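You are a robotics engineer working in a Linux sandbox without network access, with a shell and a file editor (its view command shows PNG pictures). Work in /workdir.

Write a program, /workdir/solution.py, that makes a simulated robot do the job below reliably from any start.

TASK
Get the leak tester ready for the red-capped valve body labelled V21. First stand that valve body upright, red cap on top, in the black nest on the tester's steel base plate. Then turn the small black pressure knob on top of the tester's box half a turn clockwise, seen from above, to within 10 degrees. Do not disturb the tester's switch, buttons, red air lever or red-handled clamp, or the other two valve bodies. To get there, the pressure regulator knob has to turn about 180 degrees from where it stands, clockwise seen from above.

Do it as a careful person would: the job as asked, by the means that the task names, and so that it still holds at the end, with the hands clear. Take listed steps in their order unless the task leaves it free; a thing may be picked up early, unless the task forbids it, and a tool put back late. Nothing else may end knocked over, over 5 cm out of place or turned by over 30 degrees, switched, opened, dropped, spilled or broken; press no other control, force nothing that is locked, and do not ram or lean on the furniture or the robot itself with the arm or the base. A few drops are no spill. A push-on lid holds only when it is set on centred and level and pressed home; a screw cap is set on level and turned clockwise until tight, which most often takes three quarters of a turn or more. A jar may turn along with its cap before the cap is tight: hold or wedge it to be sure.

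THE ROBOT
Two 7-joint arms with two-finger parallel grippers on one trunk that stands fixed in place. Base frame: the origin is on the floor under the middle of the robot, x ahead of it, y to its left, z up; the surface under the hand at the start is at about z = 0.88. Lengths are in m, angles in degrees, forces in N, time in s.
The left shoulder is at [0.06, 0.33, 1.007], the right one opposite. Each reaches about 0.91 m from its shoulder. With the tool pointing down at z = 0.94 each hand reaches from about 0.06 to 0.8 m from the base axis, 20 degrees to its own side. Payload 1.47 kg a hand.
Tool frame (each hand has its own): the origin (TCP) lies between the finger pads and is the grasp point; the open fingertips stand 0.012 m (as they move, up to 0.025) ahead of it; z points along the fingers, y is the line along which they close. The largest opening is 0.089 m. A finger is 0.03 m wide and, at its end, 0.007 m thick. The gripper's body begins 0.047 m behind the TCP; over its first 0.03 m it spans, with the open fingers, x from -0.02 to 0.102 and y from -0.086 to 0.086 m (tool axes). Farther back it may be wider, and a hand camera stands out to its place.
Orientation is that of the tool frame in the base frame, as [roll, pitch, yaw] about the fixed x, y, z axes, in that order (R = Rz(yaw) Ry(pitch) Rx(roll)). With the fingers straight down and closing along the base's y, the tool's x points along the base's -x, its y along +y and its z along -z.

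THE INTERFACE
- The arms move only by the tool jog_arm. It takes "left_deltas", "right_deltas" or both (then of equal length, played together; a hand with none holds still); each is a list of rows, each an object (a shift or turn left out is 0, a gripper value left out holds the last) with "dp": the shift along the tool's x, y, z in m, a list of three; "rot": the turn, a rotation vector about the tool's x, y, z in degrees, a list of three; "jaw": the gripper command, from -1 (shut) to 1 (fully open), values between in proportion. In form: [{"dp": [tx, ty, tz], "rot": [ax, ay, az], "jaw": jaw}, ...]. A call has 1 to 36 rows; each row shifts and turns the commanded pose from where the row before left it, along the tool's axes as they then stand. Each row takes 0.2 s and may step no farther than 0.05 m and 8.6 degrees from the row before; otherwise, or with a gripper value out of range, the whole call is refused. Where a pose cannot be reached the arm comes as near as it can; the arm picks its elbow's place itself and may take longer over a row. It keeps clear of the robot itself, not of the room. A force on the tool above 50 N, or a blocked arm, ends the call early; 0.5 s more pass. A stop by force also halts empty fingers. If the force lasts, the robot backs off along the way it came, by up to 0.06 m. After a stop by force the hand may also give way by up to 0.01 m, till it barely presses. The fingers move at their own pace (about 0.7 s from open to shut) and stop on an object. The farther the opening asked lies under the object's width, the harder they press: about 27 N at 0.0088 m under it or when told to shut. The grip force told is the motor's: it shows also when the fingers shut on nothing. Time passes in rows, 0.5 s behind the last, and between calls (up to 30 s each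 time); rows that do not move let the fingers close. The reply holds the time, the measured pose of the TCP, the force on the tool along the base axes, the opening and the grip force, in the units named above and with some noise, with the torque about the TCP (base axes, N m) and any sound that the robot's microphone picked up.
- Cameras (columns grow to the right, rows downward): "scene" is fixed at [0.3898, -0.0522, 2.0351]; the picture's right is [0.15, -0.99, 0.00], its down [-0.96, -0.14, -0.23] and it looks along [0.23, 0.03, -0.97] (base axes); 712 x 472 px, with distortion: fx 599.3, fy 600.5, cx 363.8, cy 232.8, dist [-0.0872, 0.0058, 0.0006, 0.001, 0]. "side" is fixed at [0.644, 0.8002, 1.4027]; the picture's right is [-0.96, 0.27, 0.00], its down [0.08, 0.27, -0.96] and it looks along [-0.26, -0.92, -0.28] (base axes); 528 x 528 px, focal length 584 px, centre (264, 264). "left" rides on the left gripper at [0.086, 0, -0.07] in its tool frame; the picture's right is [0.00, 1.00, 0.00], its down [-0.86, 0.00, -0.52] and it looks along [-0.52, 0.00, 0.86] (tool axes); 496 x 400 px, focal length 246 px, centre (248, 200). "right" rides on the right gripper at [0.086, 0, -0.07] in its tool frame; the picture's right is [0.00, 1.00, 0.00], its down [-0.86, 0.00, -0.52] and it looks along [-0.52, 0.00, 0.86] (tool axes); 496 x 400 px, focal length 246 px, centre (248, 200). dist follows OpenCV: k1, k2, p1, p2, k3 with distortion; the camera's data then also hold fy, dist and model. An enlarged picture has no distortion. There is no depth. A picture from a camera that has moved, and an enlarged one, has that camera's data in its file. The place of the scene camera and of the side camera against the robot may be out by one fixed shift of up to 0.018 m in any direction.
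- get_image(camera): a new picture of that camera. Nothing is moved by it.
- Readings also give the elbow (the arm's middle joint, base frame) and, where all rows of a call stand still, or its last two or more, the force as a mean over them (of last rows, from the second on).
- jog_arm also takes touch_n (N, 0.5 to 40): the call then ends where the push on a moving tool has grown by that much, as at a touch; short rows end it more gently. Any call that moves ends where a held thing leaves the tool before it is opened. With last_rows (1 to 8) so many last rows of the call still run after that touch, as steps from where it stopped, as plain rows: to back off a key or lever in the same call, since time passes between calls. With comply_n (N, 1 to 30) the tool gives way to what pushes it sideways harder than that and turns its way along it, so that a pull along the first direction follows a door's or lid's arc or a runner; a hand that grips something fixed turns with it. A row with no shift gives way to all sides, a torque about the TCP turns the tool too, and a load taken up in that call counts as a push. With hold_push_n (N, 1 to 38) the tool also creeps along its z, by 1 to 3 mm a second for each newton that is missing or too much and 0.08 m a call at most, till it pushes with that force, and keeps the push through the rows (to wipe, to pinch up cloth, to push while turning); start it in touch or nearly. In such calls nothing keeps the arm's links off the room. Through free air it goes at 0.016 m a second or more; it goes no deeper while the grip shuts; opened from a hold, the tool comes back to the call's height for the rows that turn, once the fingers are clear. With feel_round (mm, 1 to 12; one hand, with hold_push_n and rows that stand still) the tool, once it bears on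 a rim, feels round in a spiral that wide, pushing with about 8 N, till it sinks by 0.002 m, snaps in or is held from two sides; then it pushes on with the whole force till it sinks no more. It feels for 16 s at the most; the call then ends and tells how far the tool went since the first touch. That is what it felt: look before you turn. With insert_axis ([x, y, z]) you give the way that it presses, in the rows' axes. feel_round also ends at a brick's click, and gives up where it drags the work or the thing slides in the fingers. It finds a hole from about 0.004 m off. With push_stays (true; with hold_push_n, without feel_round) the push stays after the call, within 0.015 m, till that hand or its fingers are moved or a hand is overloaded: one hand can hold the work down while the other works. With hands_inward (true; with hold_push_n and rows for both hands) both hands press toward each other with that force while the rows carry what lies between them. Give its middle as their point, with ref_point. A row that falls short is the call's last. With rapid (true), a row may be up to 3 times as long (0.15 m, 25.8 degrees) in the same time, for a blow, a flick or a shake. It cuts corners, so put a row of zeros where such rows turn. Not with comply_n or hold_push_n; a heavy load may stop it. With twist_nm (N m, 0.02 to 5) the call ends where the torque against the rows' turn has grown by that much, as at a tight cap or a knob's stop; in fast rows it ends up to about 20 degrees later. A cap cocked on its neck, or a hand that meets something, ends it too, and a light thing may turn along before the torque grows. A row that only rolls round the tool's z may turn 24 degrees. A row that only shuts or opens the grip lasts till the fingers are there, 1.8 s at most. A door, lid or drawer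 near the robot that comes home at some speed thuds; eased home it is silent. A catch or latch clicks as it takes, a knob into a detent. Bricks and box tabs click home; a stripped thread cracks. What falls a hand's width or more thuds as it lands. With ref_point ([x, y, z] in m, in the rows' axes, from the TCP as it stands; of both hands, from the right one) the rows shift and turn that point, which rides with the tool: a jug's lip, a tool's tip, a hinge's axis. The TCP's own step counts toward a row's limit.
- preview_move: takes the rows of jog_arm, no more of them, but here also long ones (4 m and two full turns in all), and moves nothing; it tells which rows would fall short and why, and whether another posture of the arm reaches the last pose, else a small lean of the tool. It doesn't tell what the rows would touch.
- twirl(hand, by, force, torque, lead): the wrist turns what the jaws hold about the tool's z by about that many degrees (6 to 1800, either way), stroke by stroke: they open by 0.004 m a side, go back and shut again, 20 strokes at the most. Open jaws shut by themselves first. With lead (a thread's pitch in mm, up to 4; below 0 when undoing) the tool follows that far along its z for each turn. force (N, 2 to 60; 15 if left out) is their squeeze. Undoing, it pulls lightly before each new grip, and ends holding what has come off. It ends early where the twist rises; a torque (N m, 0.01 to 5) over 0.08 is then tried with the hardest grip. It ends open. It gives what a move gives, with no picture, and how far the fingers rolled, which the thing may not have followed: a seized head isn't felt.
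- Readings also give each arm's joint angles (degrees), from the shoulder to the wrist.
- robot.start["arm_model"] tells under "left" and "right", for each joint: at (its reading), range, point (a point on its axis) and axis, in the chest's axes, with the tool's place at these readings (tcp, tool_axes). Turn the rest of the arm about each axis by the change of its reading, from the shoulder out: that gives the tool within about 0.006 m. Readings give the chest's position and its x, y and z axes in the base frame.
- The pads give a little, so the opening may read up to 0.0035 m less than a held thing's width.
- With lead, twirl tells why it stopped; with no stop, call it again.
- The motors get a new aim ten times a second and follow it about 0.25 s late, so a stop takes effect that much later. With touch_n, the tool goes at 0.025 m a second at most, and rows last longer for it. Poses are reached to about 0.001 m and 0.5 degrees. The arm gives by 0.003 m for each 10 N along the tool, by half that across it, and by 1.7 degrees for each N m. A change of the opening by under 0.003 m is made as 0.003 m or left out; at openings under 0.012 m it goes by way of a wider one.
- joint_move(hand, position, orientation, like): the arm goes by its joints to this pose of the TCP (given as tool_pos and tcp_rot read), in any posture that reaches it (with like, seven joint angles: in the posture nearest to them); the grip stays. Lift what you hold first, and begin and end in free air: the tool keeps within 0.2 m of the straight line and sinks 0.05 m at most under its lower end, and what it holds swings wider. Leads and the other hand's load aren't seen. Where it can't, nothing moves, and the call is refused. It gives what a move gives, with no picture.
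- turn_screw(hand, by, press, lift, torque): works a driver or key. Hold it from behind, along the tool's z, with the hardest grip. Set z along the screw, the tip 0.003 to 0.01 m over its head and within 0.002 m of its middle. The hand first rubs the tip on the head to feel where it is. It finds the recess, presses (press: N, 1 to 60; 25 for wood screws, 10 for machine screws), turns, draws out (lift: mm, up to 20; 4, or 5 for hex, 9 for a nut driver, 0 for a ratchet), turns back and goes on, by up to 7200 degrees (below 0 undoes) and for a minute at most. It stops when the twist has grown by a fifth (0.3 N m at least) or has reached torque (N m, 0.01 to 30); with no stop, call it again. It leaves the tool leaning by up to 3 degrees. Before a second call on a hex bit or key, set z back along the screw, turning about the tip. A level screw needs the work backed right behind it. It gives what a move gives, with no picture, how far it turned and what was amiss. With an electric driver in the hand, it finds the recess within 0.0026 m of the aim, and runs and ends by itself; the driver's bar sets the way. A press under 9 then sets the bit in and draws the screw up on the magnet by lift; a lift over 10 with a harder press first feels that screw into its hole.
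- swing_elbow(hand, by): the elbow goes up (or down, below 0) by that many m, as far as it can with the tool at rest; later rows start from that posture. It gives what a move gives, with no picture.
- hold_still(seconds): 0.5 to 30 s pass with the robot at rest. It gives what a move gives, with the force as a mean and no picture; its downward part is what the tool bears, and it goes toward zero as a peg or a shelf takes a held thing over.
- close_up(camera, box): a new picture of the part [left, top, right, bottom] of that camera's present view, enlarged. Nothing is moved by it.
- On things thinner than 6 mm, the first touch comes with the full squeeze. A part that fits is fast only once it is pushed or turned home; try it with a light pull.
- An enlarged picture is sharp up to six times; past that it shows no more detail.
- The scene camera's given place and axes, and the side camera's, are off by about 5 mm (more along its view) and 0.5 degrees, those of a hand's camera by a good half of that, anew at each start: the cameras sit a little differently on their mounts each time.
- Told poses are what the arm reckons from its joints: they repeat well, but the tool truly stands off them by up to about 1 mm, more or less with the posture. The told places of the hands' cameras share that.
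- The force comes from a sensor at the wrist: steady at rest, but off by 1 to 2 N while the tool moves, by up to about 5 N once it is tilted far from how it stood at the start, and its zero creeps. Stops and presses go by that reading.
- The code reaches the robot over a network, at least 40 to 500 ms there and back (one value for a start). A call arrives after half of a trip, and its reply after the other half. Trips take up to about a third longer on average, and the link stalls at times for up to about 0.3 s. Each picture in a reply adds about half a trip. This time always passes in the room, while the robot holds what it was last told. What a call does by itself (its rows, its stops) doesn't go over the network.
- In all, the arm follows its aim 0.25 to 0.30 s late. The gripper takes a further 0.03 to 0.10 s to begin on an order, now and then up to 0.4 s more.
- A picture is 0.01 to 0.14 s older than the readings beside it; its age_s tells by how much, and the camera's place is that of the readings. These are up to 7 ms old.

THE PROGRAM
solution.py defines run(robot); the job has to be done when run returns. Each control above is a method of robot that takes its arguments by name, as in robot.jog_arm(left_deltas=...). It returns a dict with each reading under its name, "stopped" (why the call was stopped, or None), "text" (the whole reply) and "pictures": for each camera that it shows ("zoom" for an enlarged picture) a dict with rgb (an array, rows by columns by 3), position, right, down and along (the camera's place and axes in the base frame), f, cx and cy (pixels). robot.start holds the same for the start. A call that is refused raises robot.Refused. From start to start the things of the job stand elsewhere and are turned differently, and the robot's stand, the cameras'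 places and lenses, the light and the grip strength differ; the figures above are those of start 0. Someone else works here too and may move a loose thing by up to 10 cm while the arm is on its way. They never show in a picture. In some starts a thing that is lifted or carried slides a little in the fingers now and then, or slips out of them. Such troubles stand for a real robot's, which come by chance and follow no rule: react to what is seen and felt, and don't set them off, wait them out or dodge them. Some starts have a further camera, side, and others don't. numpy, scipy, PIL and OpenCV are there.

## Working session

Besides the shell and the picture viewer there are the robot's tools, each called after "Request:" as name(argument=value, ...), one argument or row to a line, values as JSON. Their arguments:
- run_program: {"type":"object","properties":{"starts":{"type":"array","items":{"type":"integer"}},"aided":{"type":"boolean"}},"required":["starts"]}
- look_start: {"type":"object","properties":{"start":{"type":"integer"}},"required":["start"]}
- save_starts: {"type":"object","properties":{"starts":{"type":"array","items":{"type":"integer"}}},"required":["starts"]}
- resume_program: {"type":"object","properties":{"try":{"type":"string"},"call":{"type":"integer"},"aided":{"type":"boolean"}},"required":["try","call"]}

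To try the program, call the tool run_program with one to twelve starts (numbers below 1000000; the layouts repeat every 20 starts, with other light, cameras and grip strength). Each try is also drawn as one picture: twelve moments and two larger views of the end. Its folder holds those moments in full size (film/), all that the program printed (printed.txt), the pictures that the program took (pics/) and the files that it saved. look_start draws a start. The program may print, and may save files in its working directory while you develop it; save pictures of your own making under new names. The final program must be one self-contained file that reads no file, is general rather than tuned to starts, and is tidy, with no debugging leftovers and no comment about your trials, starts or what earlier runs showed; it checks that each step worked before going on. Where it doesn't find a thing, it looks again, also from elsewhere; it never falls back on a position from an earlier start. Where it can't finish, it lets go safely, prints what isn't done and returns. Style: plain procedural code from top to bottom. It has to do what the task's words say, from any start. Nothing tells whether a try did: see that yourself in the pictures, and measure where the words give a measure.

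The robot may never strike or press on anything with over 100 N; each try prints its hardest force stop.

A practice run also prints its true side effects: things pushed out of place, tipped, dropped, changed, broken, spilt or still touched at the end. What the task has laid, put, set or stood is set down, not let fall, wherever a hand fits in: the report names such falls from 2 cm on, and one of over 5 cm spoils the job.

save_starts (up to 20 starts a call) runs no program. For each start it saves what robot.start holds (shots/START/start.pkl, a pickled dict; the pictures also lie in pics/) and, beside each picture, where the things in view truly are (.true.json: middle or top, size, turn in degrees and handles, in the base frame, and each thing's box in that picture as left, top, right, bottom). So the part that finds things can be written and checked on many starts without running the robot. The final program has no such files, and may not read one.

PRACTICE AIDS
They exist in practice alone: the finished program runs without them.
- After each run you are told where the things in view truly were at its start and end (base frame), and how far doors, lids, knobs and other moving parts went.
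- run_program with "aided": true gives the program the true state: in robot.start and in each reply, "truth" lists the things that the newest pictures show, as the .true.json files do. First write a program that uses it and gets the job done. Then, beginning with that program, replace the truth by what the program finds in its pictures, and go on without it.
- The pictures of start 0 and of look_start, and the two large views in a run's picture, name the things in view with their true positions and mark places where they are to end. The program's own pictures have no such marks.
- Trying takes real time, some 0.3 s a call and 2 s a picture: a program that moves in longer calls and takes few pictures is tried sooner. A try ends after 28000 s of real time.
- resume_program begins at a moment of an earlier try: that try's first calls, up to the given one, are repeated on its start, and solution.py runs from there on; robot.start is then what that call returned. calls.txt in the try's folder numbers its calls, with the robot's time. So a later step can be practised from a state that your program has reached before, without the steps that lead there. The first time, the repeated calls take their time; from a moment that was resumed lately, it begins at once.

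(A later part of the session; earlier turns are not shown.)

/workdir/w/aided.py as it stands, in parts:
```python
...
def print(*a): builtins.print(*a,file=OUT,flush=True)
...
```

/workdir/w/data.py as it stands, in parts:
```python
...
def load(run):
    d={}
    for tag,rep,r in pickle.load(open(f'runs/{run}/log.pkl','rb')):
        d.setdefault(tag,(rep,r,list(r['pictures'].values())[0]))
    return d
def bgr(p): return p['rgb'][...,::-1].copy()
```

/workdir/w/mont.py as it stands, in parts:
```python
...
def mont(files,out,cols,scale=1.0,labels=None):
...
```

```bash
cd /workdir; ls; ls w runs; cat w/p1.py
```

```text
pics
runs
shots
solution.py
start0
w
runs:
002_start0
003_start0
004_start13
004_start14
005_start1
005_start13
005_start16
005_start2
005_start4
005_start6

w:
aided.py
ba.npy
ba.py
core.py
data.py
kin.py
lib.py
m.png
mont.py
p1.py
sc0.png
sc12.png
sc18.png
sc6.png
t1.py
t2.py
"""Stand valve body V21 in the leak tester's nest, then give the pressure knob half a turn.

Lengths are in m and angles in degrees; a pose is a 4 x 4 matrix. The frame of a valve body lies
in the middle of its foot, x pointing away from its label. The frame of the nest lies in the middle
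of the pocket's floor, x pointing toward the clamp, so the two coincide when the body is seated.
"""
from itertools import product
from types import SimpleNamespace

import cv2
import numpy as np
from numpy.linalg import inv, norm
from scipy.ndimage import maximum_filter
from scipy.optimize import least_squares
from scipy.spatial.transform import Rotation

WANTED_DIGIT = "1"                      # the labels differ only in their last character
KNOB_TURN = 180.0

BENCH_Z = 0.88
NEST_Z = BENCH_Z + 0.024
RIM = 0.0085                            # depth of the pocket
NEST_HALF = (0.0435, 0.0319)
KNOB_ON_TESTER = np.array([0.079, -0.147, 0.178])    # the knob's foot in the nest's frame
KNOB_SKIRT = (0.0209, 0.003)            # radius, height
KNOB_TOP = (0.0175, 0.0235)
BODY_WIDTH = 0.038
CAP_MIDDLE = 0.068                      # height above the body's foot
LABEL_MIDDLE = np.array([-0.030, 0.0, 0.032])

# Boxes (low corner, high corner) in the nest's frame.
PLATE = ((-0.072, -0.340, -0.030), (0.210, 0.068, -0.008))
NEST = ((-0.044, -0.032, -0.030), (0.044, 0.032, RIM))
CLAMP = ((0.045, -0.022, -0.030), (0.170, 0.022, 0.300))
CASE = ((0.012, -0.340, -0.030), (0.260, -0.095, 0.210))

# The label's characters as pen strokes, in mm to the right of and below each one's own origin.
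STROKES = {
    "V": [(-2.8, -6.1), (0.0, 1.0), (2.8, -6.1)],
    "1": [(-2.0, -4.7), (0.5, -6.2), (0.5, 1.0), (-2.0, 1.0), (2.7, 1.0)],
    "2": [(-2.1, -4.7), (-1.6, -5.8), (0.0, -6.3), (1.6, -5.8), (2.1, -4.5), (1.5, -3.0),
          (-1.2, -0.8), (-2.1, 1.0), (2.3, 1.0)],
    "3": [(-2.1, -4.8), (-1.5, -5.9), (0.0, -6.3), (1.5, -5.9), (2.0, -4.7), (1.3, -3.2),
          (-0.5, -2.8), (1.5, -2.3), (2.2, -0.6), (1.6, 0.7), (0.0, 1.1), (-1.6, 0.7), (-2.2, -0.5)],
}

FULL_OPENING = 0.0887
LOOSE_OPENING = 0.060
GRIP_OPENING = 0.029                    # full force on the block, yet too wide to catch the cap
BODY_LEAN = 20.0                        # gives the reach to the nest and keeps the wrist off the clamp
KNOB_LEAN = 38.0                        # the knob is beyond the reach of an upright hand
KNOB_STROKE = 47.0
CLEARANCE = 0.016                       # under the body while it is carried


class Trouble(Exception):
    """A step did not work; the text says how."""


# ---------------------------------------------------------------- geometry

def frame(position=(0, 0, 0), yaw=0.0, pitch=0.0, roll=0.0):
    pose = np.eye(4)
    pose[:3, :3] = Rotation.from_euler("xyz", [roll, pitch, yaw], degrees=True).as_matrix()
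    pose[:3, 3] = position
    return pose


def apply(pose, points):
    return np.asarray(points, float) @ pose[:3, :3].T + pose[:3, 3]


def yaw_of(pose):
    return np.degrees(np.arctan2(pose[1, 0], pose[0, 0]))


def tilt_of(pose):
    return np.degrees(np.arccos(np.clip(pose[2, 2], -1, 1)))


def wrap(angle):
    return (angle + 180) % 360 - 180


def difference(a, b):
    """Distance and angle between two poses."""
    turn = Rotation.from_matrix(a[:3, :3].T @ b[:3, :3])
    return norm(a[:3, 3] - b[:3, 3]), np.degrees(turn.magnitude())


def leaning(position, lean, heading=0.0):
    """Tool pose with the fingers down, tipped toward the heading, and the camera trailing."""
    return frame(position, heading, -lean) @ frame(pitch=180)


def lean_of(pose):
    """How far the fingers of a tool pose are tipped toward +x."""
    return np.degrees(np.arctan2(pose[0, 2], -pose[2, 2]))


def raised(pose, height):
    return frame((0, 0, height)) @ pose


# ---------------------------------------------------------------- pictures

def with_channels(picture):
    """Adds a brightness channel and one that answers to red but not to orange or brass."""
    rgb = picture["rgb"].astype(np.float32)
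    grey = rgb.mean(2)
    r, g, b = rgb.transpose(2, 0, 1)
    return dict(picture, grey=grey, red=100 * (r - np.maximum(g, b) - abs(g - b)) / (grey + 30))


def project(picture, points):
    """Array coordinates (column, row) of points given in the base frame."""
    d = np.asarray(points) - picture["position"]
    depth = np.maximum(d @ picture["along"], 1e-3)
    x, y = d @ picture["right"] / depth, d @ picture["down"] / depth
    if "dist" in picture:
        k1, k2, p1, p2, k3 = picture["dist"]
        r2 = np.minimum(x * x + y * y, 2.0)
        gain = 1 + r2 * (k1 + r2 * (k2 + r2 * k3))
        x, y = (x * gain + 2 * p1 * x * y + p2 * (r2 + 2 * x * x),
                y * gain + 2 * p2 * x * y + p1 * (r2 + 2 * y * y))
    return np.stack([picture["cx"] + picture["f"] * x,
                     picture["cy"] + picture.get("fy", picture["f"]) * y], -1) - 0.5


def sample(picture, channel, pixels):
    image = picture[channel]
    pixels = np.clip(pixels, -1e4, 1e4).astype(np.float32)
    return cv2.remap(image, pixels, None, cv2.INTER_LINEAR, borderValue=float(image[::8, ::8].mean()))


def grid(half_x, half_y, cell):
    """Points of a level grid round the origin; x grows with the row and y with the column."""
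    nx, ny = round(half_x / cell), round(half_y / cell)
    x, y = np.mgrid[-nx:nx + 1, -ny:ny + 1] * cell
    return np.stack([x, y, np.zeros_like(x)], -1)


def view(picture, points, channel="grey"):
    """What the picture shows at each point of a grid."""
    return sample(picture, channel, project(picture, points))


def likeness(image, template):
    """Normalised correlation with the template centred on each pixel."""
    rows, columns = template.shape[0] // 2, template.shape[1] // 2
    scores = cv2.matchTemplate(image, template.astype(np.float32), cv2.TM_CCOEFF_NORMED)
    return np.pad(np.nan_to_num(scores), ((rows, rows), (columns, columns)), constant_values=-1)


def peak(scores):
    index = np.unravel_index(np.argmax(scores), scores.shape)
    return scores[index], index


def on_level(picture, point, z):
    """Where the line of sight through a point meets the height z."""
    eye = picture["position"]
    return eye + (point - eye) * (z - eye[2]) / (point[2] - eye[2])


# ---------------------------------------------------------------- fitting outlines to pictures

def edge(a, b, bright, pieces, red=False):
    """An edge as rows of start, end, bright side (1 right, -1 left, 0 either) and channel."""
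    ends = np.linspace(a, b, pieces + 1)
    return np.c_[ends[:-1], ends[1:], np.full(pieces, bright), np.full(pieces, red)]


def around(radius, z, angle):
    return radius * np.cos(angle), radius * np.sin(angle), z


def front_panel(x, half_width, bottom, top, across, upward):
    """Outline of a light label on a face that looks toward -x."""
    corners = [(x, half_width, top), (x, -half_width, top), (x, -half_width, bottom), (x, half_width, bottom)]
    return [edge(corners[i], corners[(i + 1) % 4], 1, (across, upward)[i % 2]) for i in range(4)]


def nest_outline(eye):
    x, y = NEST_HALF
    edges = front_panel(-0.0437, 0.029, -0.0072, 0.005, 8, 2)
    edges += [edge((0.0438, 0.029, RIM), (0.0438, -0.029, RIM), -1, 8),
              edge((-0.043, -0.029, -0.0118), (-0.043, 0.029, -0.0118), -1, 8),
              edge((0.032, 0.018, RIM), (0.032, -0.018, RIM), -1, 5),
              edge((-0.032, -0.018, RIM), (-0.032, 0.018, RIM), 0, 5)]
    edges += [edge((0.003 - x, side * y, RIM), (x - 0.003, side * y, RIM), -side, 10)
              for side in (1, -1) if side * eye[1] < y]
    return np.vstack(edges)


def body_outline(eye):
    x = LABEL_MIDDLE[0]
    edges = front_panel(x, 0.015, 0.024, 0.040, 6, 4)
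    edges += [edge((x, 0.017, 0.0445), (x, -0.017, 0.0445), 0, 6),
              edge((x, 0.017, 0.0188), (x, -0.017, 0.0188), -1, 6)]
    # Both sides of the straight strokes of the "V" and of the foot of the "2".
    for a, b in (((x, 0.0101, 0.0381), (x, 0.0080, 0.0323)), ((x, 0.0064, 0.0323), (x, 0.0044, 0.0381)),
                 ((x, 0.0005, 0.0309), (x, -0.0033, 0.0309))):
        side = np.cross((1, 0, 0), np.subtract(b, a))
        side *= 0.0008 / norm(side)
        edges += [edge(a + side, b + side, 1, 2), edge(a - side, b - side, -1, 2)]
    # The cap's flanks and the far rim of its top.
    toward = np.arctan2(eye[1], eye[0])
    flank = np.arccos(0.0106 / max(norm(eye[:2]), 0.011))
    edges += [edge(around(0.0106, 0.064, toward + side * flank), around(0.0106, 0.074, toward + side * flank),
                   -side, 4, red=True) for side in (1, -1)]
    rim = toward + np.pi + np.linspace(-1.3, 1.3, 9)
    edges += [edge(around(0.0103, 0.0762, a), around(0.0103, 0.0762, b), -1, 1, red=True)
              for a, b in zip(rim, rim[1:])]
    return np.vstack(edges)


def knob_outline(eye):
    """The silhouette, made of the skirt or the top, whichever stands out farther."""
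    magnified = (eye[2] - KNOB_SKIRT[1]) / (eye[2] - KNOB_TOP[1])
    edges = []
    for angle in np.radians(np.arange(0, 360, 12)):
        top_reach = magnified * KNOB_TOP[0] + (1 - magnified) * np.dot(eye, around(1, 0, angle))
        circle = KNOB_TOP if top_reach > KNOB_SKIRT[0] else KNOB_SKIRT
        edges.append(edge(around(*circle, angle - 0.1), around(*circle, angle + 0.1), 1, 1))
    return np.vstack(edges)


def knob_with_pointer_outline(eye):
    pointer = [edge((0.002, y, KNOB_TOP[1]), (0.0155, y, KNOB_TOP[1]), np.sign(y), 5) for y in (0.0008, -0.0008)]
    return np.vstack([knob_outline(eye)] + pointer)


def finger_outline(eye):
    """The fully open fingers in the tool's frame."""
    edges = []
    for side in (1, -1):
        y = side * (FULL_OPENING / 2 + 0.0002)
        edges += [edge((0.011, y, 0.0112), (-0.011, y, 0.0112), side, 5),
                  edge((-0.0153, y, 0.007), (-0.0153, y, -0.019), side, 6),
                  edge((0.0152, y + side * 0.0074, -0.007), (0.0152, y + side * 0.0066, 0.008), side, 5),
                  edge((0.0152, y + side * 0.0065, 0.0101), (0.0152, y + side * 0.0025, 0.0101), side, 2)]
    return np.vstack(edges)


def find_edges(picture, pose, edges, reach):
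    """Searches across each edge, up to the reach, for the step in brightness that belongs to it."""
    a, b = (project(picture, apply(pose, ends)) for ends in (edges[:, :3], edges[:, 3:6]))
    run = b - a
    normal = run[:, ::-1] * (-1, 1) / np.maximum(norm(run, axis=1), 1e-6)[:, None]
    scale = picture["f"] / max((pose[:3, 3] - picture["position"]) @ picture["along"], 0.05)
    span = max(3, int(reach * scale))
    offsets = np.arange(-span - 3, span + 4)
    pixels = (a[:, None, None] + run[:, None, None] * np.linspace(0.1, 0.9, 9)[:, None, None]
              + normal[:, None, None] * offsets[:, None])
    red, grey = (sample(picture, channel, pixels.reshape(len(a), -1, 2)).reshape(pixels.shape[:3]).mean(1)
                 for channel in ("red", "grey"))
    profile = np.where(edges[:, 7:8] > 0, red, grey)
    step = (profile[:, 4:] - profile[:, :-4] + 1.5 * (profile[:, 3:-1] - profile[:, 1:-3])) / 2.5
    step = np.where(edges[:, 6:7] == 0, abs(step), step * edges[:, 6:7])
    before, here, after, offsets = step[:, :-2], step[:, 1:-1], step[:, 2:], offsets[3:-3]
    strength = np.maximum(here, 0) * ((here >= before) & (here > after))
    best = np.arange(len(a)), np.argmax(np.sqrt(strength) * np.exp(-(offsets / span) ** 2), 1)
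    bend = np.maximum(2 * here[best] - before[best] - after[best], 1e-6)
    shift = offsets[best[1]] + np.clip((after[best] - before[best]) / (2 * bend), -0.5, 0.5)
    return SimpleNamespace(picture=picture, middle=(edges[:, :3] + edges[:, 3:6]) / 2, normal=normal, scale=scale,
                           pixel=(a + b) / 2 + normal * shift[:, None],
                           weight=np.clip((strength[best] - 1.5) / 8, 0, 1))


def edge_errors(found, pose):
    """How far each edge of the outline lies from the one found, in m."""
    return ((project(found.picture, apply(pose, found.middle)) - found.pixel) * found.normal).sum(1) / found.scale


def fit(pictures, outline, guess, spread, reaches=(0.003, 0.002, 0.001, 0.0007)):
    """Moves an outline onto its edges in the pictures; gives its pose and the share of edges that agree.

    The spread tells how far the guess may be out: along its x, y, z and in yaw, pitch, roll.
    """
    def posed(x):
        x = x * spread
        return guess @ frame(x[:3], *x[3:])

    def residuals(x):
        pose = posed(x)
        errors = np.concatenate([edge_errors(found, pose) for found in founds])
        soft = reach / 3
        return np.r_[np.sign(errors) * np.sqrt(np.log1p((errors / soft) ** 2)) * soft / 0.0003 * weight, x]

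    x = np.zeros(6)
    for reach in reaches:
        pose = posed(x)
        founds = [find_edges(picture, pose, outline(apply(inv(pose), picture["position"])), reach)
                  for picture in pictures]
        weight = np.concatenate([found.weight for found in founds])
        x = least_squares(residuals, x, max_nfev=15).x
    pose = posed(x)
    agree = [(abs(edge_errors(found, pose)) < max(0.0003, 1 / found.scale)) & (found.weight > 0.2) for found in founds]
    return pose, np.concatenate(agree).mean()


# ---------------------------------------------------------------- recognising things

def nest_likeness(image, yaw, cell):
    local = abs(apply(frame(yaw=-yaw), grid(0.056, 0.056, cell))[..., :2])
    return likeness(image, (local > NEST_HALF).any(-1))


def knob_likeness(image, cell):
    return likeness(image, norm(grid(0.034, 0.034, cell), axis=-1) > 0.021)


def find_tester(picture):
    """The nest's rough pose: a dark block and a dark disc that stand to each other as on the tester."""
    cell = 0.003
    points = grid(0.50, 0.65, cell) + (0.65, 0, NEST_Z)
    low = view(picture, points)
    high = view(picture, points + (0, 0, KNOB_ON_TESTER[2] + 0.012))
    knobs = maximum_filter(knob_likeness(high, cell), 5)
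    best, pose = 0.72, None
    for yaw in range(-90, 91, 3):
        offset = np.round(apply(frame(yaw=yaw), KNOB_ON_TESTER)[:2] / cell).astype(int)
        both = np.maximum(nest_likeness(low, yaw, cell), 0) * np.maximum(np.roll(knobs, -offset, (0, 1)), 0)
        score, index = peak(np.sqrt(both))
        if score > best:
            best, pose = score, frame(points[index], yaw)
    return pose, best


def find_nest(picture, rough):
    cell = 0.001
    points = apply(rough, grid(0.10, 0.10, cell) + (0, 0, RIM))
    image = view(picture, points)
    (_, index), yaw = max((peak(nest_likeness(image, yaw, cell)), yaw) for yaw in range(-8, 9, 2))
    guess = frame(points[index] - (0, 0, RIM), yaw_of(rough) + yaw)
    return fit([picture], nest_outline, guess, (0.005, 0.005, 0.002, 4, 0, 0), (0.005, 0.004, 0.002, 0.001))


def find_caps(picture):
    """Middles of the red caps in view, taking their bodies to stand on the bench."""
    cell = 0.001
    points = grid(0.40, 0.55, cell) + (0.55, 0.05, BENCH_Z + CAP_MIDDLE)
    mask = (cv2.GaussianBlur(view(picture, points, "red"), (0, 0), 1.5) > 35).astype(np.uint8)
    caps = []
    for contour in cv2.findContours(mask, cv2.RETR_EXTERNAL, cv2.CHAIN_APPROX_NONE)[0]:
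        (column, row), sides, _ = cv2.minAreaRect(contour)
        point = points[0, 0] + (row * cell, column * cell, 0)
        sight = point - picture["position"]
        longest = 0.032 + 0.022 * norm(sight[:2]) / abs(sight[2])
        solid = cv2.contourArea(contour) > 0.65 * sides[0] * sides[1]
        if solid and 0.015 < min(sides) * cell < 0.033 and max(sides) * cell < longest:
            caps.append(point)
    return caps


def label_points(half_width, half_height, cell):
    """A grid on the label's face in the body's frame, laid out as the label is read."""
    below, rightward, _ = np.moveaxis(grid(half_height, half_width, cell), -1, 0)
    return LABEL_MIDDLE + np.stack([np.zeros_like(below), -rightward, -below], -1)


def label_template(digit):
    """The label drawn with 0.5 mm to the pixel."""
    canvas = np.full((145, 285), 255, np.uint8)
    for character, origin in (("V", -7.2), ("2", 0.5), (digit, 7.45)):
        stroke = (np.array(STROKES[character]) + (origin, 0)) * 10 + (142, 72)
        cv2.polylines(canvas, [np.round(stroke).astype(np.int32)], False, 0, 16)
    canvas[112:136, 42:238] = 130
    return cv2.GaussianBlur(cv2.resize(canvas, (57, 29), interpolation=cv2.INTER_AREA), (0, 0), 0.7)


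def match_label(picture, guesses, slack):
    """The guess at which a label is seen best, shifted onto that label by up to the slack."""
    template = np.mean([label_template(digit) for digit in "123"], 0)
    points = label_points(0.014 + slack, 0.007 + slack, 0.0005)
    best, pose = -np.inf, None
    for guess in guesses:
        if apply(inv(guess), picture["position"])[0] > 1.5 * LABEL_MIDDLE[0]:
            continue
        score, index = peak(likeness(view(picture, apply(guess, points)), template))
        shift = points[index] - LABEL_MIDDLE
        score -= 0.05 * norm(shift) / slack
        if score > best:
            best, pose = score, guess @ frame(shift)
    return pose, best


def read_digit(picture, body):
    """The label's last character, or None where it is not plain."""
    image = view(picture, apply(body, label_points(0.015, 0.008, 0.0005)))[:25, 36:56]
    scores = sorted((peak(likeness(image, label_template(digit)[:21, 36:51]))[0], digit) for digit in "123")
    return scores[-1][1] if scores[-1][0] > 0.65 and scores[-1][0] > scores[-2][0] + 0.08 else None


def locate_body(picture, guesses, slack):
    """Pose and last label character of a body that lies near one of the guesses, or two Nones."""
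    pose, score = match_label(picture, guesses, slack)
    if score < 0.5:
        return None, None
    pose, agree = fit([picture], body_outline, pose, (0.005, 0.005, 0.005, 6, 6, 6),
                      (0.003, 0.003, 0.002, 0.001, 0.0007))
    digit = read_digit(picture, pose)
    return (pose, digit) if agree > 0.6 and digit else (None, None)


def body_under_cap(picture, cap):
    """Tries the poses that put a body's cap on this line of sight: upright ones, then tilted ones."""
    sight = cap - picture["position"]
    facing = np.degrees(np.arctan2(sight[1], sight[0]))
    middles = [on_level(picture, cap, BENCH_Z + CAP_MIDDLE + lift) for lift in (0, 0.012, 0.024, 0.034)]
    for yaws, tilts in ((range(-66, 67, 6), [0]), (range(-48, 49, 8), range(-27, 28, 9))):
        guesses = [frame(middle, facing + yaw, pitch, roll) @ frame((0, 0, -CAP_MIDDLE))
                   for middle, yaw, pitch, roll in product(middles, yaws, tilts, tilts)]
        body, digit = locate_body(picture, guesses, 0.004)
        if digit:
            break
    return body, digit


def track_body(picture, expected):
    """The wanted body's pose near where it is expected, or None."""
    guesses = [expected @ frame((shift, 0, 0.04), 0, pitch) @ frame((0, 0, -0.04))
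               for shift, pitch in product((-0.008, -0.004, 0, 0.004, 0.008), (-12, -6, 0, 6, 12))]
    for tries, slack in (([expected], 0.003), (guesses, 0.016)):
        body, digit = locate_body(picture, tries, slack)
        if digit == WANTED_DIGIT:
            return body
    return None


def find_knob(picture, rough, slack):
    """The knob's pose, with x along its white pointer, or None."""
    cell = 0.001
    points = grid(0.034 + slack, 0.034 + slack, cell) + rough[:3, 3] + (0, 0, 0.012)
    _, index = peak(knob_likeness(view(picture, points), cell))
    knob, _ = fit([picture], knob_outline, frame(points[index] - (0, 0, 0.012)), (0.004, 0.004, 0.002, 0, 0, 0))
    spokes = np.array([[around(radius, KNOB_TOP[1], angle) for radius in np.linspace(0.006, 0.014, 9)]
                       for angle in np.radians(np.arange(360))])
    light = view(picture, apply(knob, spokes)).mean(1)
    if light.max() < np.median(light) + 20:
        return None
    pointer = np.degrees(np.angle(np.exp(1j * np.radians(np.arange(360))) @ (light > (light.max() + np.median(light)) / 2)))
    knob, agree = fit([picture], knob_with_pointer_outline, knob @ frame(yaw=pointer),
                      (0.001, 0.001, 0.001, 8, 0, 0), (0.001, 0.0007))
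    return knob if agree > 0.6 else None
```

```bash
cd /workdir; cat w/aided.py; cat w/t2.py; cat w/data.py; cat w/mont.py; cat w/lib.py
```

```text
import numpy as np, cv2, pickle
from scipy.spatial.transform import Rotation as Rot

def pose(rep, hand):
    return np.array(rep[hand+'_tool_pos'],float), Rot.from_euler('xyz', rep[hand+'_tcp_rot'], degrees=True).as_matrix()

def down(yaw=0.0, pitch=0.0, roll=0.0):
    # yaw 0: tool x = -base x (camera toward robot); pitch>0 leans tool z toward +x (before yaw)
    R0=np.diag([-1.,1,-1])
    return Rot.from_euler('z',yaw,degrees=True).as_matrix()@Rot.from_euler('y',-pitch,degrees=True).as_matrix()@Rot.from_euler('x',roll,degrees=True).as_matrix()@R0

def rows_to(p0,R0,p1,R1,step=0.04,turn=7.5,jaw=None):
    rv=Rot.from_matrix(R0.T@R1).as_rotvec()
    n=max(1,int(np.ceil(max(np.linalg.norm(p1-p0)/step,np.degrees(np.linalg.norm(rv))/turn))))
    rows=[];R=R0
    for i in range(n):
        r={'dp':(R.T@((p1-p0)/n)).tolist(),'rot':np.degrees(rv/n).tolist()}
        if jaw is not None: r['jaw']=jaw
        rows.append(r)
        R=R@Rot.from_rotvec(rv/n).as_matrix()
    return rows

class Bot:
    def __init__(s,robot): s.r=robot; s.rep=robot.start
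    def go(s,hand,p,R,jaw=None,step=0.04,turn=7.5,**kw):
        p0,R0=pose(s.rep,hand)
        rows=rows_to(p0,R0,np.array(p,float),R,step,turn,jaw)
        for i in range(0,len(rows),36):
            s.rep=s.r.jog_arm(**{hand+'_deltas':rows[i:i+36]},**kw)
            if s.rep['stopped']: break
        p1,R1=pose(s.rep,hand)
        print('go',hand,np.round(p,3),'err',np.round((p1-p)*1000,1),round(np.degrees(Rot.from_matrix(R1.T@R).magnitude()),1),s.rep['stopped'],list(s.rep['pictures']),s.rep[hand+'_joint angles'])
        return s.rep
    def look(s,hand,target,R,dist):
        along=R@np.array([-0.517,0,0.856])
        cam=np.array(target)-along*dist
        return s.go(hand,cam-R@np.array([0.086,0,-0.07]),R)
LOG=[]
import builtins
OUT=open('out.txt','w')
def print(*a): builtins.print(*a,file=OUT,flush=True)
def zbox(pic,P,r):
    d=np.array(P)-pic['position'];z=d@pic['along']
    u=pic['cx']+pic['f']*(d@pic['right'])/z;v=pic['cy']+pic['f']*(d@pic['down'])/z;h=pic['f']*r/z
    return [int(max(0,u-h)),int(max(0,v-h)),int(min(496,u+h)),int(min(400,v+h))]

def run(robot):
    try: job(robot)
    finally: pickle.dump(LOG,open('log.pkl','wb'))
def job(robot):
    b=Bot(robot)
    def snap(tag,cam,P=None,rad=0.05):
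        r=robot.get_image(camera=cam)
        LOG.append((tag,b.rep,r))
        if P is not None:
            z=robot.close_up(camera=cam,box=zbox(r['pictures'][cam],P,rad)); LOG.append((tag+'_z',b.rep,z))
        return r
    def tcp(): return np.array(b.rep['left_tool_pos'])
    def bt(r):
        p=np.array(b.rep['left_tool_pos'])
        W=sorted([t for t in r['truth'] if 'valve body' in t['name']],key=lambda t:np.linalg.norm(t['centre']-p))
        if W: print('BODY',np.round((W[0]['centre']-p)*1000),W[0]['yaw'],W[0]['tilt'],b.rep['left_finger_gap'])
    def Rz(a): return Rot.from_euler('z',a,degrees=True).as_matrix()
    T=robot.start['truth']
    LOG.append(('start',robot.start,robot.start))
    V=sorted([(t['centre'],t['yaw']+90) for t in T if t['name']=='dispensing valve body'])
    nest=np.array([t['top'] for t in T if 'nest' in t['name']][0])
    knob=np.array([t['centre'] for t in T if 'knob' in t['name']][0])
    v,yaw=np.array(V[0][0]),V[0][1]
    def update(r):
        nonlocal v,yaw
        W=[(t['centre'],t['yaw']+90) for t in r['truth'] if t['name']=='dispensing valve body']
        W=[w for w in W if min(np.linalg.norm(np.array(w[0])-o[0]) for o in V[1:])>0.01]
        if W and np.linalg.norm(W[0][0]-v)>0.003:
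            print('MOVED',v,W[0]); v,yaw=np.array(W[0][0]),W[0][1]; return True
    b.go('left',[0.42,0.08,1.17],down(0,0)); update(snap('survey','left'))
    R=down(0,20)
    b.go('left',nest+[-0.06,0,0.13],R); snap('nest_hi','left',nest,0.06)
    b.go('left',nest+[-0.02,0,0.07],R); snap('nest_lo','left',nest)
    b.go('left',nest+[-0.02,0.02,0.10],down(-25,20)); snap('nest_obl','left',nest,0.055)
    b.go('left',nest+[-0.06,0,0.15],R)
    update(snap('scene','scene'))
    for k in range(3):
        R=down(yaw,20)
        b.go('left',[v[0]-0.04,v[1],1.05],R)
        if update(snap('v_hi','left',v)): continue
        b.go('left',[v[0]-0.02,v[1],0.985],R)
        if update(snap('v_lo','left',v+[0,0,0.005])): continue
        b.go('left',[v[0],v[1],0.925],R,step=0.02)
        if update(snap('v_at','left')): continue
        break
    b.rep=robot.jog_arm(left_deltas=[{'jaw':-1}]); pass
    snap('held0','left',tcp()+[-0.02,0,-0.003],0.05)
    b.go('left',[v[0],v[1],0.975],R,step=0.02); bt(snap('held1','left'))
    R=down(0,20)
    b.go('left',[min(v[0],nest[0]-0.06),nest[1],0.975],R,step=0.02); bt(snap('held2','left'))
    b.go('left',[nest[0],nest[1],0.975],R,step=0.02); r=snap('held3','left',tcp()+[-0.02,0,-0.003],0.05); bt(r);print(b.rep['left_finger_gap'],b.rep['left_wrist_force'])
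    b.go('left',[nest[0],nest[1],0.935],R,step=0.003,touch_n=5); pass; bt(snap('placed','left'))
    b.rep=robot.jog_arm(left_deltas=[{'jaw':0.3}]); snap('open','left',tcp()+[-0.02,0,-0.003],0.05)
    p,_=pose(b.rep,'left')
    b.go('left',p+[-0.02,0,0.07],R); snap('after','left',nest+[0,0,0.03],0.06)
    b.go('left',[0.4,0.25,1.15],down(0,10),jaw=1)
    F=np.diag([-1,-1,1.])
    az=np.degrees(np.arctan2(knob[1]+.33,knob[0]-.06))
    b.rep=robot.joint_move(hand='right',position=[0.45,-0.27,1.25],orientation=Rot.from_matrix(down(az,20)@F).as_euler('xyz',degrees=True).tolist(),like=[10,-10,0,90,0,70,0])
    pass
    b.go('right',[0.50,-0.25,1.23],down(az,20)@F,turn=8); snap('k_far','right')
    R=down(az,38)@F
    k=np.array([knob[0],knob[1],1.110])
    b.go('right',k-R[:,2]*0.09,R); snap('k_hi','right',knob,0.04)
    for s in range(1):
        R=down(az+22.5,38)@F
        b.go('right',k+[0,0,0.035],R,jaw=0.5);snap('k_lo','right',knob,0.04)
        b.go('right',k,R,step=0.01)
        b.rep=robot.jog_arm(right_deltas=[{'jaw':-1}]); print(b.rep['right_finger_gap'],b.rep['right_wrist_force'],b.rep['right_moment'])
        snap('k_grip','right')
        b.go('right',k,down(az-22.5,38)@F,turn=5); print(b.rep['right_finger_gap'],b.rep['right_wrist_force'],b.rep['right_moment'])
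        b.rep=robot.jog_arm(right_deltas=[{'jaw':0.5}])
        print([t['now'] for t in snap('k_open','right')['truth'] if 'knob' in t['name']])
        b.go('right',k+[0,0,0.035],down(az-22.5,38)@F)
    b.go('right',k-R[:,2]*0.1,R); snap('k_end','right')
import sys,time,json;sys.path.insert(0,'w')
from data import *
from p1 import *
from ba import toolof
np.set_printoptions(precision=1,suppress=True,linewidth=170)
def sh(P,ref=np.zeros(3)):
    if P is None: return 'None'
    return f'{(P[:3,3]-ref)*1000} {Rotation.from_matrix(P[:3,:3]).as_euler("xyz",degrees=True)[::-1]}'
for r in ['005_start13','005_start1','005_start2','005_start4','005_start6','005_start16','003_start0','004_start13']:
    a=load(r);T=a['start'][0]['truth'];print(r)
    N=np.array([t['top'] for t in T if 'nest' in t['name']][0]);K=np.array([t['pivot'] for t in T if 'knob' in t['name']][0])
    V=np.array(sorted(t['centre'] for t in T if 'valve body' in t['name']))-[0,0,.036]
    def cal(tags):
        p=a[tags[-1]][2];p=with_channels(dict(p,rgb=np.max([a[t][2]['rgb'] for t in tags],0)));F=toolof(p)
        G,q=fit([p],finger_outline,F,(.004,.004,.004,0,0,0),(.008,.005,.002,.001));return -(inv(F)@G)[:3,3],q
    c,q=cal(['survey','nest_hi']);print(' cal',c*1000,round(q,2))
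    def P(t,c=c):
        if t not in a: t=t[:-2]
        p=a[t][2];return with_channels(dict(p,position=p['position']+toolof(p)[:3,:3]@c))
    n,q=find_nest(P('nest_hi'),frame(N+[.02,-.02,0],3));n2,q2=fit([P('nest_lo_z')],nest_outline,n,(.002,.002,.002,2,0,0))
    n3,q3=fit([P('held3')],nest_outline,n2,(.001,.001,.0003,.2,0,0),(.0015,.001,.0007))
    print(' nest',sh(n,N),round(q,2),sh(n2,N),round(q2,2),sh(n3,N),round(q3,2))
    p=P('v_hi');caps=sorted(find_caps(p),key=lambda k:k[0]);t=time.time()
    b,d=body_under_cap(P('v_hi_z'),caps[0]);print(' body',len(caps),d,sh(b,V[0]),round(time.time()-t,1),'lo',sh(track_body(P('v_lo_z'),b),V[0]),'at',sh(track_body(P('v_at'),b),V[0]),'2nd',body_under_cap(p,caps[1])[1])
    h=track_body(P('held0_z'),b);H=inv(toolof(a['held0'][2]))@h;print(' held0',sh(h,V[0]))
    for t in ('held3_z','after_z'):
        e=toolof(P(t,np.zeros(3)))@H if t!='after_z' else n2
        h=track_body(P(t),e);tr=[x for x in a[t if t in a else t[:-2]][1]['truth'] if 'valve body' in x['name']];tr=min(tr,key=lambda x:norm(x['centre']-e[:3,3]))
        print('  ',t,'vs expected',sh(inv(e)@h) if h is not None else None,'mid vs truth',None if h is None else (apply(h,[0,0,.0355])-tr['centre'])*1000,tr['tilt'])
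    if r[:3]!='003':
      c,q=cal(['k_far','k_hi']);o=f' cal {c*1000} {q:.2f}'
      for t in ('k_hi_z','k_lo_z','k_open','k_end'):
        k=find_knob(P(t,c),frame(K),.008);o+=f' | {(k[:3,3]-K)*1000} {yaw_of(k)+[x["now"] for x in a[t if t in a else t[:-2]][1]["truth"] if "knob" in x["name"]][0]:.1f}' if k is not None else ' None'
      print(o)
import pickle,sys,glob
sys.path.insert(0,'w')
from mont import mont
import numpy as np,cv2
def load(run):
    d={}
    for tag,rep,r in pickle.load(open(f'runs/{run}/log.pkl','rb')):
        d.setdefault(tag,(rep,r,list(r['pictures'].values())[0]))
    return d
def bgr(p): return p['rgb'][...,::-1].copy()
import sys,cv2,numpy as np
def mont(files,out,cols,scale=1.0,labels=None):
    ims=[cv2.imread(f) if isinstance(f,str) else f for f in files]
    ims=[cv2.resize(i,None,fx=scale,fy=scale,interpolation=cv2.INTER_AREA if scale<1 else cv2.INTER_CUBIC) for i in ims]
    h=max(i.shape[0] for i in ims);w=max(i.shape[1] for i in ims)
    rows=(len(ims)+cols-1)//cols
    M=np.zeros((rows*h,cols*w,3),np.uint8)
    for k,i in enumerate(ims):
        if i.ndim==2: i=cv2.cvtColor(i,cv2.COLOR_GRAY2BGR)
        r,c=divmod(k,cols);M[r*h:r*h+i.shape[0],c*w:c*w+i.shape[1]]=i
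        if labels: cv2.putText(M,str(labels[k]),(c*w+3,r*h+16),0,0.55,(0,255,255),2)
    cv2.imwrite(out,M)
if __name__=='__main__':
    mont(sys.argv[4:],sys.argv[1],int(sys.argv[2]),float(sys.argv[3]))
import numpy as np, cv2, pickle
from scipy.spatial.transform import Rotation as Rot

def pose(rep, hand):
    return np.array(rep[hand+'_tool_pos'],float), Rot.from_euler('xyz', rep[hand+'_tcp_rot'], degrees=True).as_matrix()

def down(yaw=0.0, pitch=0.0, roll=0.0):
    # yaw 0: tool x = -base x (camera toward robot); pitch>0 leans tool z toward +x (before yaw)
    R0=np.diag([-1.,1,-1])
    return Rot.from_euler('z',yaw,degrees=True).as_matrix()@Rot.from_euler('y',-pitch,degrees=True).as_matrix()@Rot.from_euler('x',roll,degrees=True).as_matrix()@R0

def rows_to(p0,R0,p1,R1,step=0.04,turn=7.5,jaw=None):
    rv=Rot.from_matrix(R0.T@R1).as_rotvec()
    n=max(1,int(np.ceil(max(np.linalg.norm(p1-p0)/step,np.degrees(np.linalg.norm(rv))/turn))))
    rows=[];R=R0
    for i in range(n):
        r={'dp':(R.T@((p1-p0)/n)).tolist(),'rot':np.degrees(rv/n).tolist()}
        if jaw is not None: r['jaw']=jaw
        rows.append(r)
        R=R@Rot.from_rotvec(rv/n).as_matrix()
    return rows

class Bot:
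    def __init__(s,robot): s.r=robot; s.rep=robot.start
    def go(s,hand,p,R,jaw=None,step=0.04,turn=7.5,**kw):
        p0,R0=pose(s.rep,hand)
        rows=rows_to(p0,R0,np.array(p,float),R,step,turn,jaw)
        for i in range(0,len(rows),36):
            s.rep=s.r.jog_arm(**{hand+'_deltas':rows[i:i+36]},**kw)
            if s.rep['stopped']: break
        p1,R1=pose(s.rep,hand)
        print('go',hand,np.round(p,3),'err',np.round((p1-p)*1000,1),round(np.degrees(Rot.from_matrix(R1.T@R).magnitude()),1),s.rep['stopped'],list(s.rep['pictures']),s.rep[hand+'_joint angles'])
        return s.rep
    def look(s,hand,target,R,dist):
        along=R@np.array([-0.517,0,0.856])
        cam=np.array(target)-along*dist
        return s.go(hand,cam-R@np.array([0.086,0,-0.07]),R)
```

```bash
cd /workdir; python3 - <<'E'
import sys;sys.path.insert(0,'w')
from data import *
a=load('005_start13')
print(list(a))
tags=['survey','nest_hi','nest_lo_z','v_hi_z','v_lo_z','v_at','held0_z','held3','held3_z','placed','after_z','k_hi_z']
mont([bgr(a[t][2]) for t in tags],'w/m.png',4,0.9,tags)
E
cat w/kin.py | head -60; cat w/ba.py | head -30
```

```text
['start', 'survey', 'nest_hi', 'nest_hi_z', 'nest_lo', 'nest_lo_z', 'nest_obl', 'nest_obl_z', 'scene', 'v_hi', 'v_hi_z', 'v_lo', 'v_lo_z', 'v_at', 'held0', 'held0_z', 'held1', 'held2', 'held3', 'held3_z', 'placed', 'open', 'open_z', 'after', 'after_z', 'k_far', 'k_hi', 'k_hi_z', 'k_lo', 'k_lo_z', 'k_grip', 'k_open', 'k_end']
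import sys; sys.path.insert(0,'w')
from lib import *
from scipy.optimize import least_squares
S=pickle.load(open('shots/0/start.pkl','rb'))
def fk(hand,q,pts=False):
    m=S['arm_model'][hand]
    R=np.eye(3);t=np.zeros(3);P=[]
    for p,a,q0,qi in zip(m['point'],m['axis'],m['at'],q):
        p=np.array(p);a=np.array(a)/np.linalg.norm(a)
        P.append(R@p+t+[0,0,1.007])
        r=Rot.from_rotvec(a*np.radians(qi-q0)).as_matrix()
        t=t+R@(p-r@p);R=R@r
    out=(R@m['tcp']+t+[0,0,1.007], R@np.array(m['tool_axes']).T)
    return out+(P,) if pts else out
def ik(hand,p,R,q0):
    m=S['arm_model'][hand];lo,hi=np.array(m['range']).T
    def f(q):
        a,B=fk(hand,q)
        return np.r_[(a-p)*1000,np.degrees(Rot.from_matrix(B@R.T).as_rotvec())*3,(q-q0)*0.003]
    r=least_squares(f,np.clip(q0,lo+3,hi-3),bounds=(lo+2,hi-2))
    return r.x,np.linalg.norm(r.fun[:6])
if __name__=='__main__':
    np.set_printoptions(precision=0,suppress=True)
    q0=np.array([20,10,0,90,0,90,-150.])
    for p in ([.719,-.005,.95],[.719,-.005,1.0],[.669,-.055,1.0],[.554,.23,.93],[.554,.33,.93],[.325,.095,.93],[.225,.095,.93],[.325,.195,.93],[.70,.114,.93]):
        for pitch in (0,10,15,20,25,30):
            q,e=ik('left',np.array(p),down(0,pitch),q0);print(p,pitch,q,round(e,1))
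    q0=np.array([15,20,0,60,0,60,0.])
    F=np.diag([-1,-1,1.])
    for p in ([.798,-.152,1.108],[.748,-.102,1.108],[.698,-.202,1.108]):
        az=np.degrees(np.arctan2(p[1]+.33,p[0]-.06))
        for pitch in (30,40,45,50):
            print(p,pitch,[round(ik('right',np.array(p),down(az+d,pitch)@F,q0)[1],1) for d in (-90,-60,-45,-30,-15,0,15,30,45,60,90)], ik('right',np.array(p),down(az,pitch)@F,q0)[0], ik('right',np.array(p),down(az+30,pitch)@F,q0)[0])
import sys;sys.path.insert(0,'w')
from data import *
from core import *
from scipy.sparse import lil_matrix
np.set_printoptions(precision=2,suppress=True,linewidth=170)
D0=dict(nL=43.5,nW=32,nH=8,nB=-12,nLb=43.5,pL=31.5,pW=20,nlw=28,nlt=5,nlb=-8,nlx=43.7,
 bx=30,bw=18.3,bt=44,bb=0,bg=18.8,lw=15,lt=40,lb=24,lx=30.2,cr=10.2,ct=76,cx=0,tx=0,tz=0,
 fn=15,ff=15,ft=12,fi=0,fo=7,fs=0,fpt=12,kr=17.5,kt=26,kR=20,kb=3)
names=list(D0)
def ring(r,z,a0,a1,n,c=(0,0)):
    a=np.linspace(a0,a1,n+1);return np.c_[c[0]+r*np.cos(a),c[1]+r*np.sin(a),np.full(n+1,z)]
def E(path,sign,pieces,ch=0):
    e=edges(path,sign,pieces);return np.c_[e,np.full(len(e),ch)]
def nest(d,eye):
    L,W,H=d['nL'],d['nW'],d['nH'];Lb=d['nLb']
    o=[E([(-L+3,W,H),(Lb-3,W,H)],-1,10) if abs(eye[1])<W or eye[1]<0 else np.zeros((0,8)),
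       E([(Lb-3,-W,H),(-L+3,-W,H)],-1,10) if abs(eye[1])<W or eye[1]>0 else np.zeros((0,8)),
       E([(Lb,W-3,H),(Lb,-W+3,H)],-1,8),E([(-L,-W+3,d['nB']),(-L,W-3,d['nB'])],-1,8),
       E([(-d['nlx'],d['nlw'],d['nlt']),(-d['nlx'],-d['nlw'],d['nlt']),],1,8),E([(-d['nlx'],-d['nlw'],d['nlb']),(-d['nlx'],d['nlw'],d['nlb']),],1,8),
       E([(-d['nlx'],-d['nlw'],d['nlt']),(-d['nlx'],-d['nlw'],d['nlb'])],1,2),E([(-d['nlx'],d['nlw'],d['nlb']),(-d['nlx'],d['nlw'],d['nlt'])],1,2),
       E([(d['pL'],d['pW']-2,H),(d['pL'],-d['pW']+2,H)],-1,5),E([(-d['pL'],-d['pW']+2,H),(-d['pL'],d['pW']-2,H)],0,5)]
    return np.vstack(o)
def body(d,eye):
    x=-d['lx'];lw,lt,lb=d['lw'],d['lt'],d['lb'];bx=-d['bx']
    o=[E([(x,lw,lt),(x,-lw,lt)],1,6),E([(x,-lw,lt),(x,-lw,lb)],1,4),E([(x,-lw,lb),(x,lw,lb)],1,6),E([(x,lw,lb),(x,lw,lt)],1,4),
       E([(bx,17,d['bt']),(bx,-17,d['bt'])],0,6),E([(bx,17,d['bg']),(bx,-17,d['bg'])],-1,6),E([(bx,2,d['bb']),(bx,-17,d['bb'])],0,4)]
    def tp(u,v): return np.array([x,-(u-329)/14.8+d['tx'],32-(v-296)/14.8+d['tz']])
    for a,b in [((180,205),(210,290)),((235,290),(264,205)),((322,311),(378,311)),((447,235),(447,298))]:
        a,b=tp(*a),tp(*b);n=np.cross([1,0,0],b-a);n=n/np.linalg.norm(n)*0.8
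        o+=[E([a+n,b+n],1,2),E([a-n,b-n],-1,2)]
```

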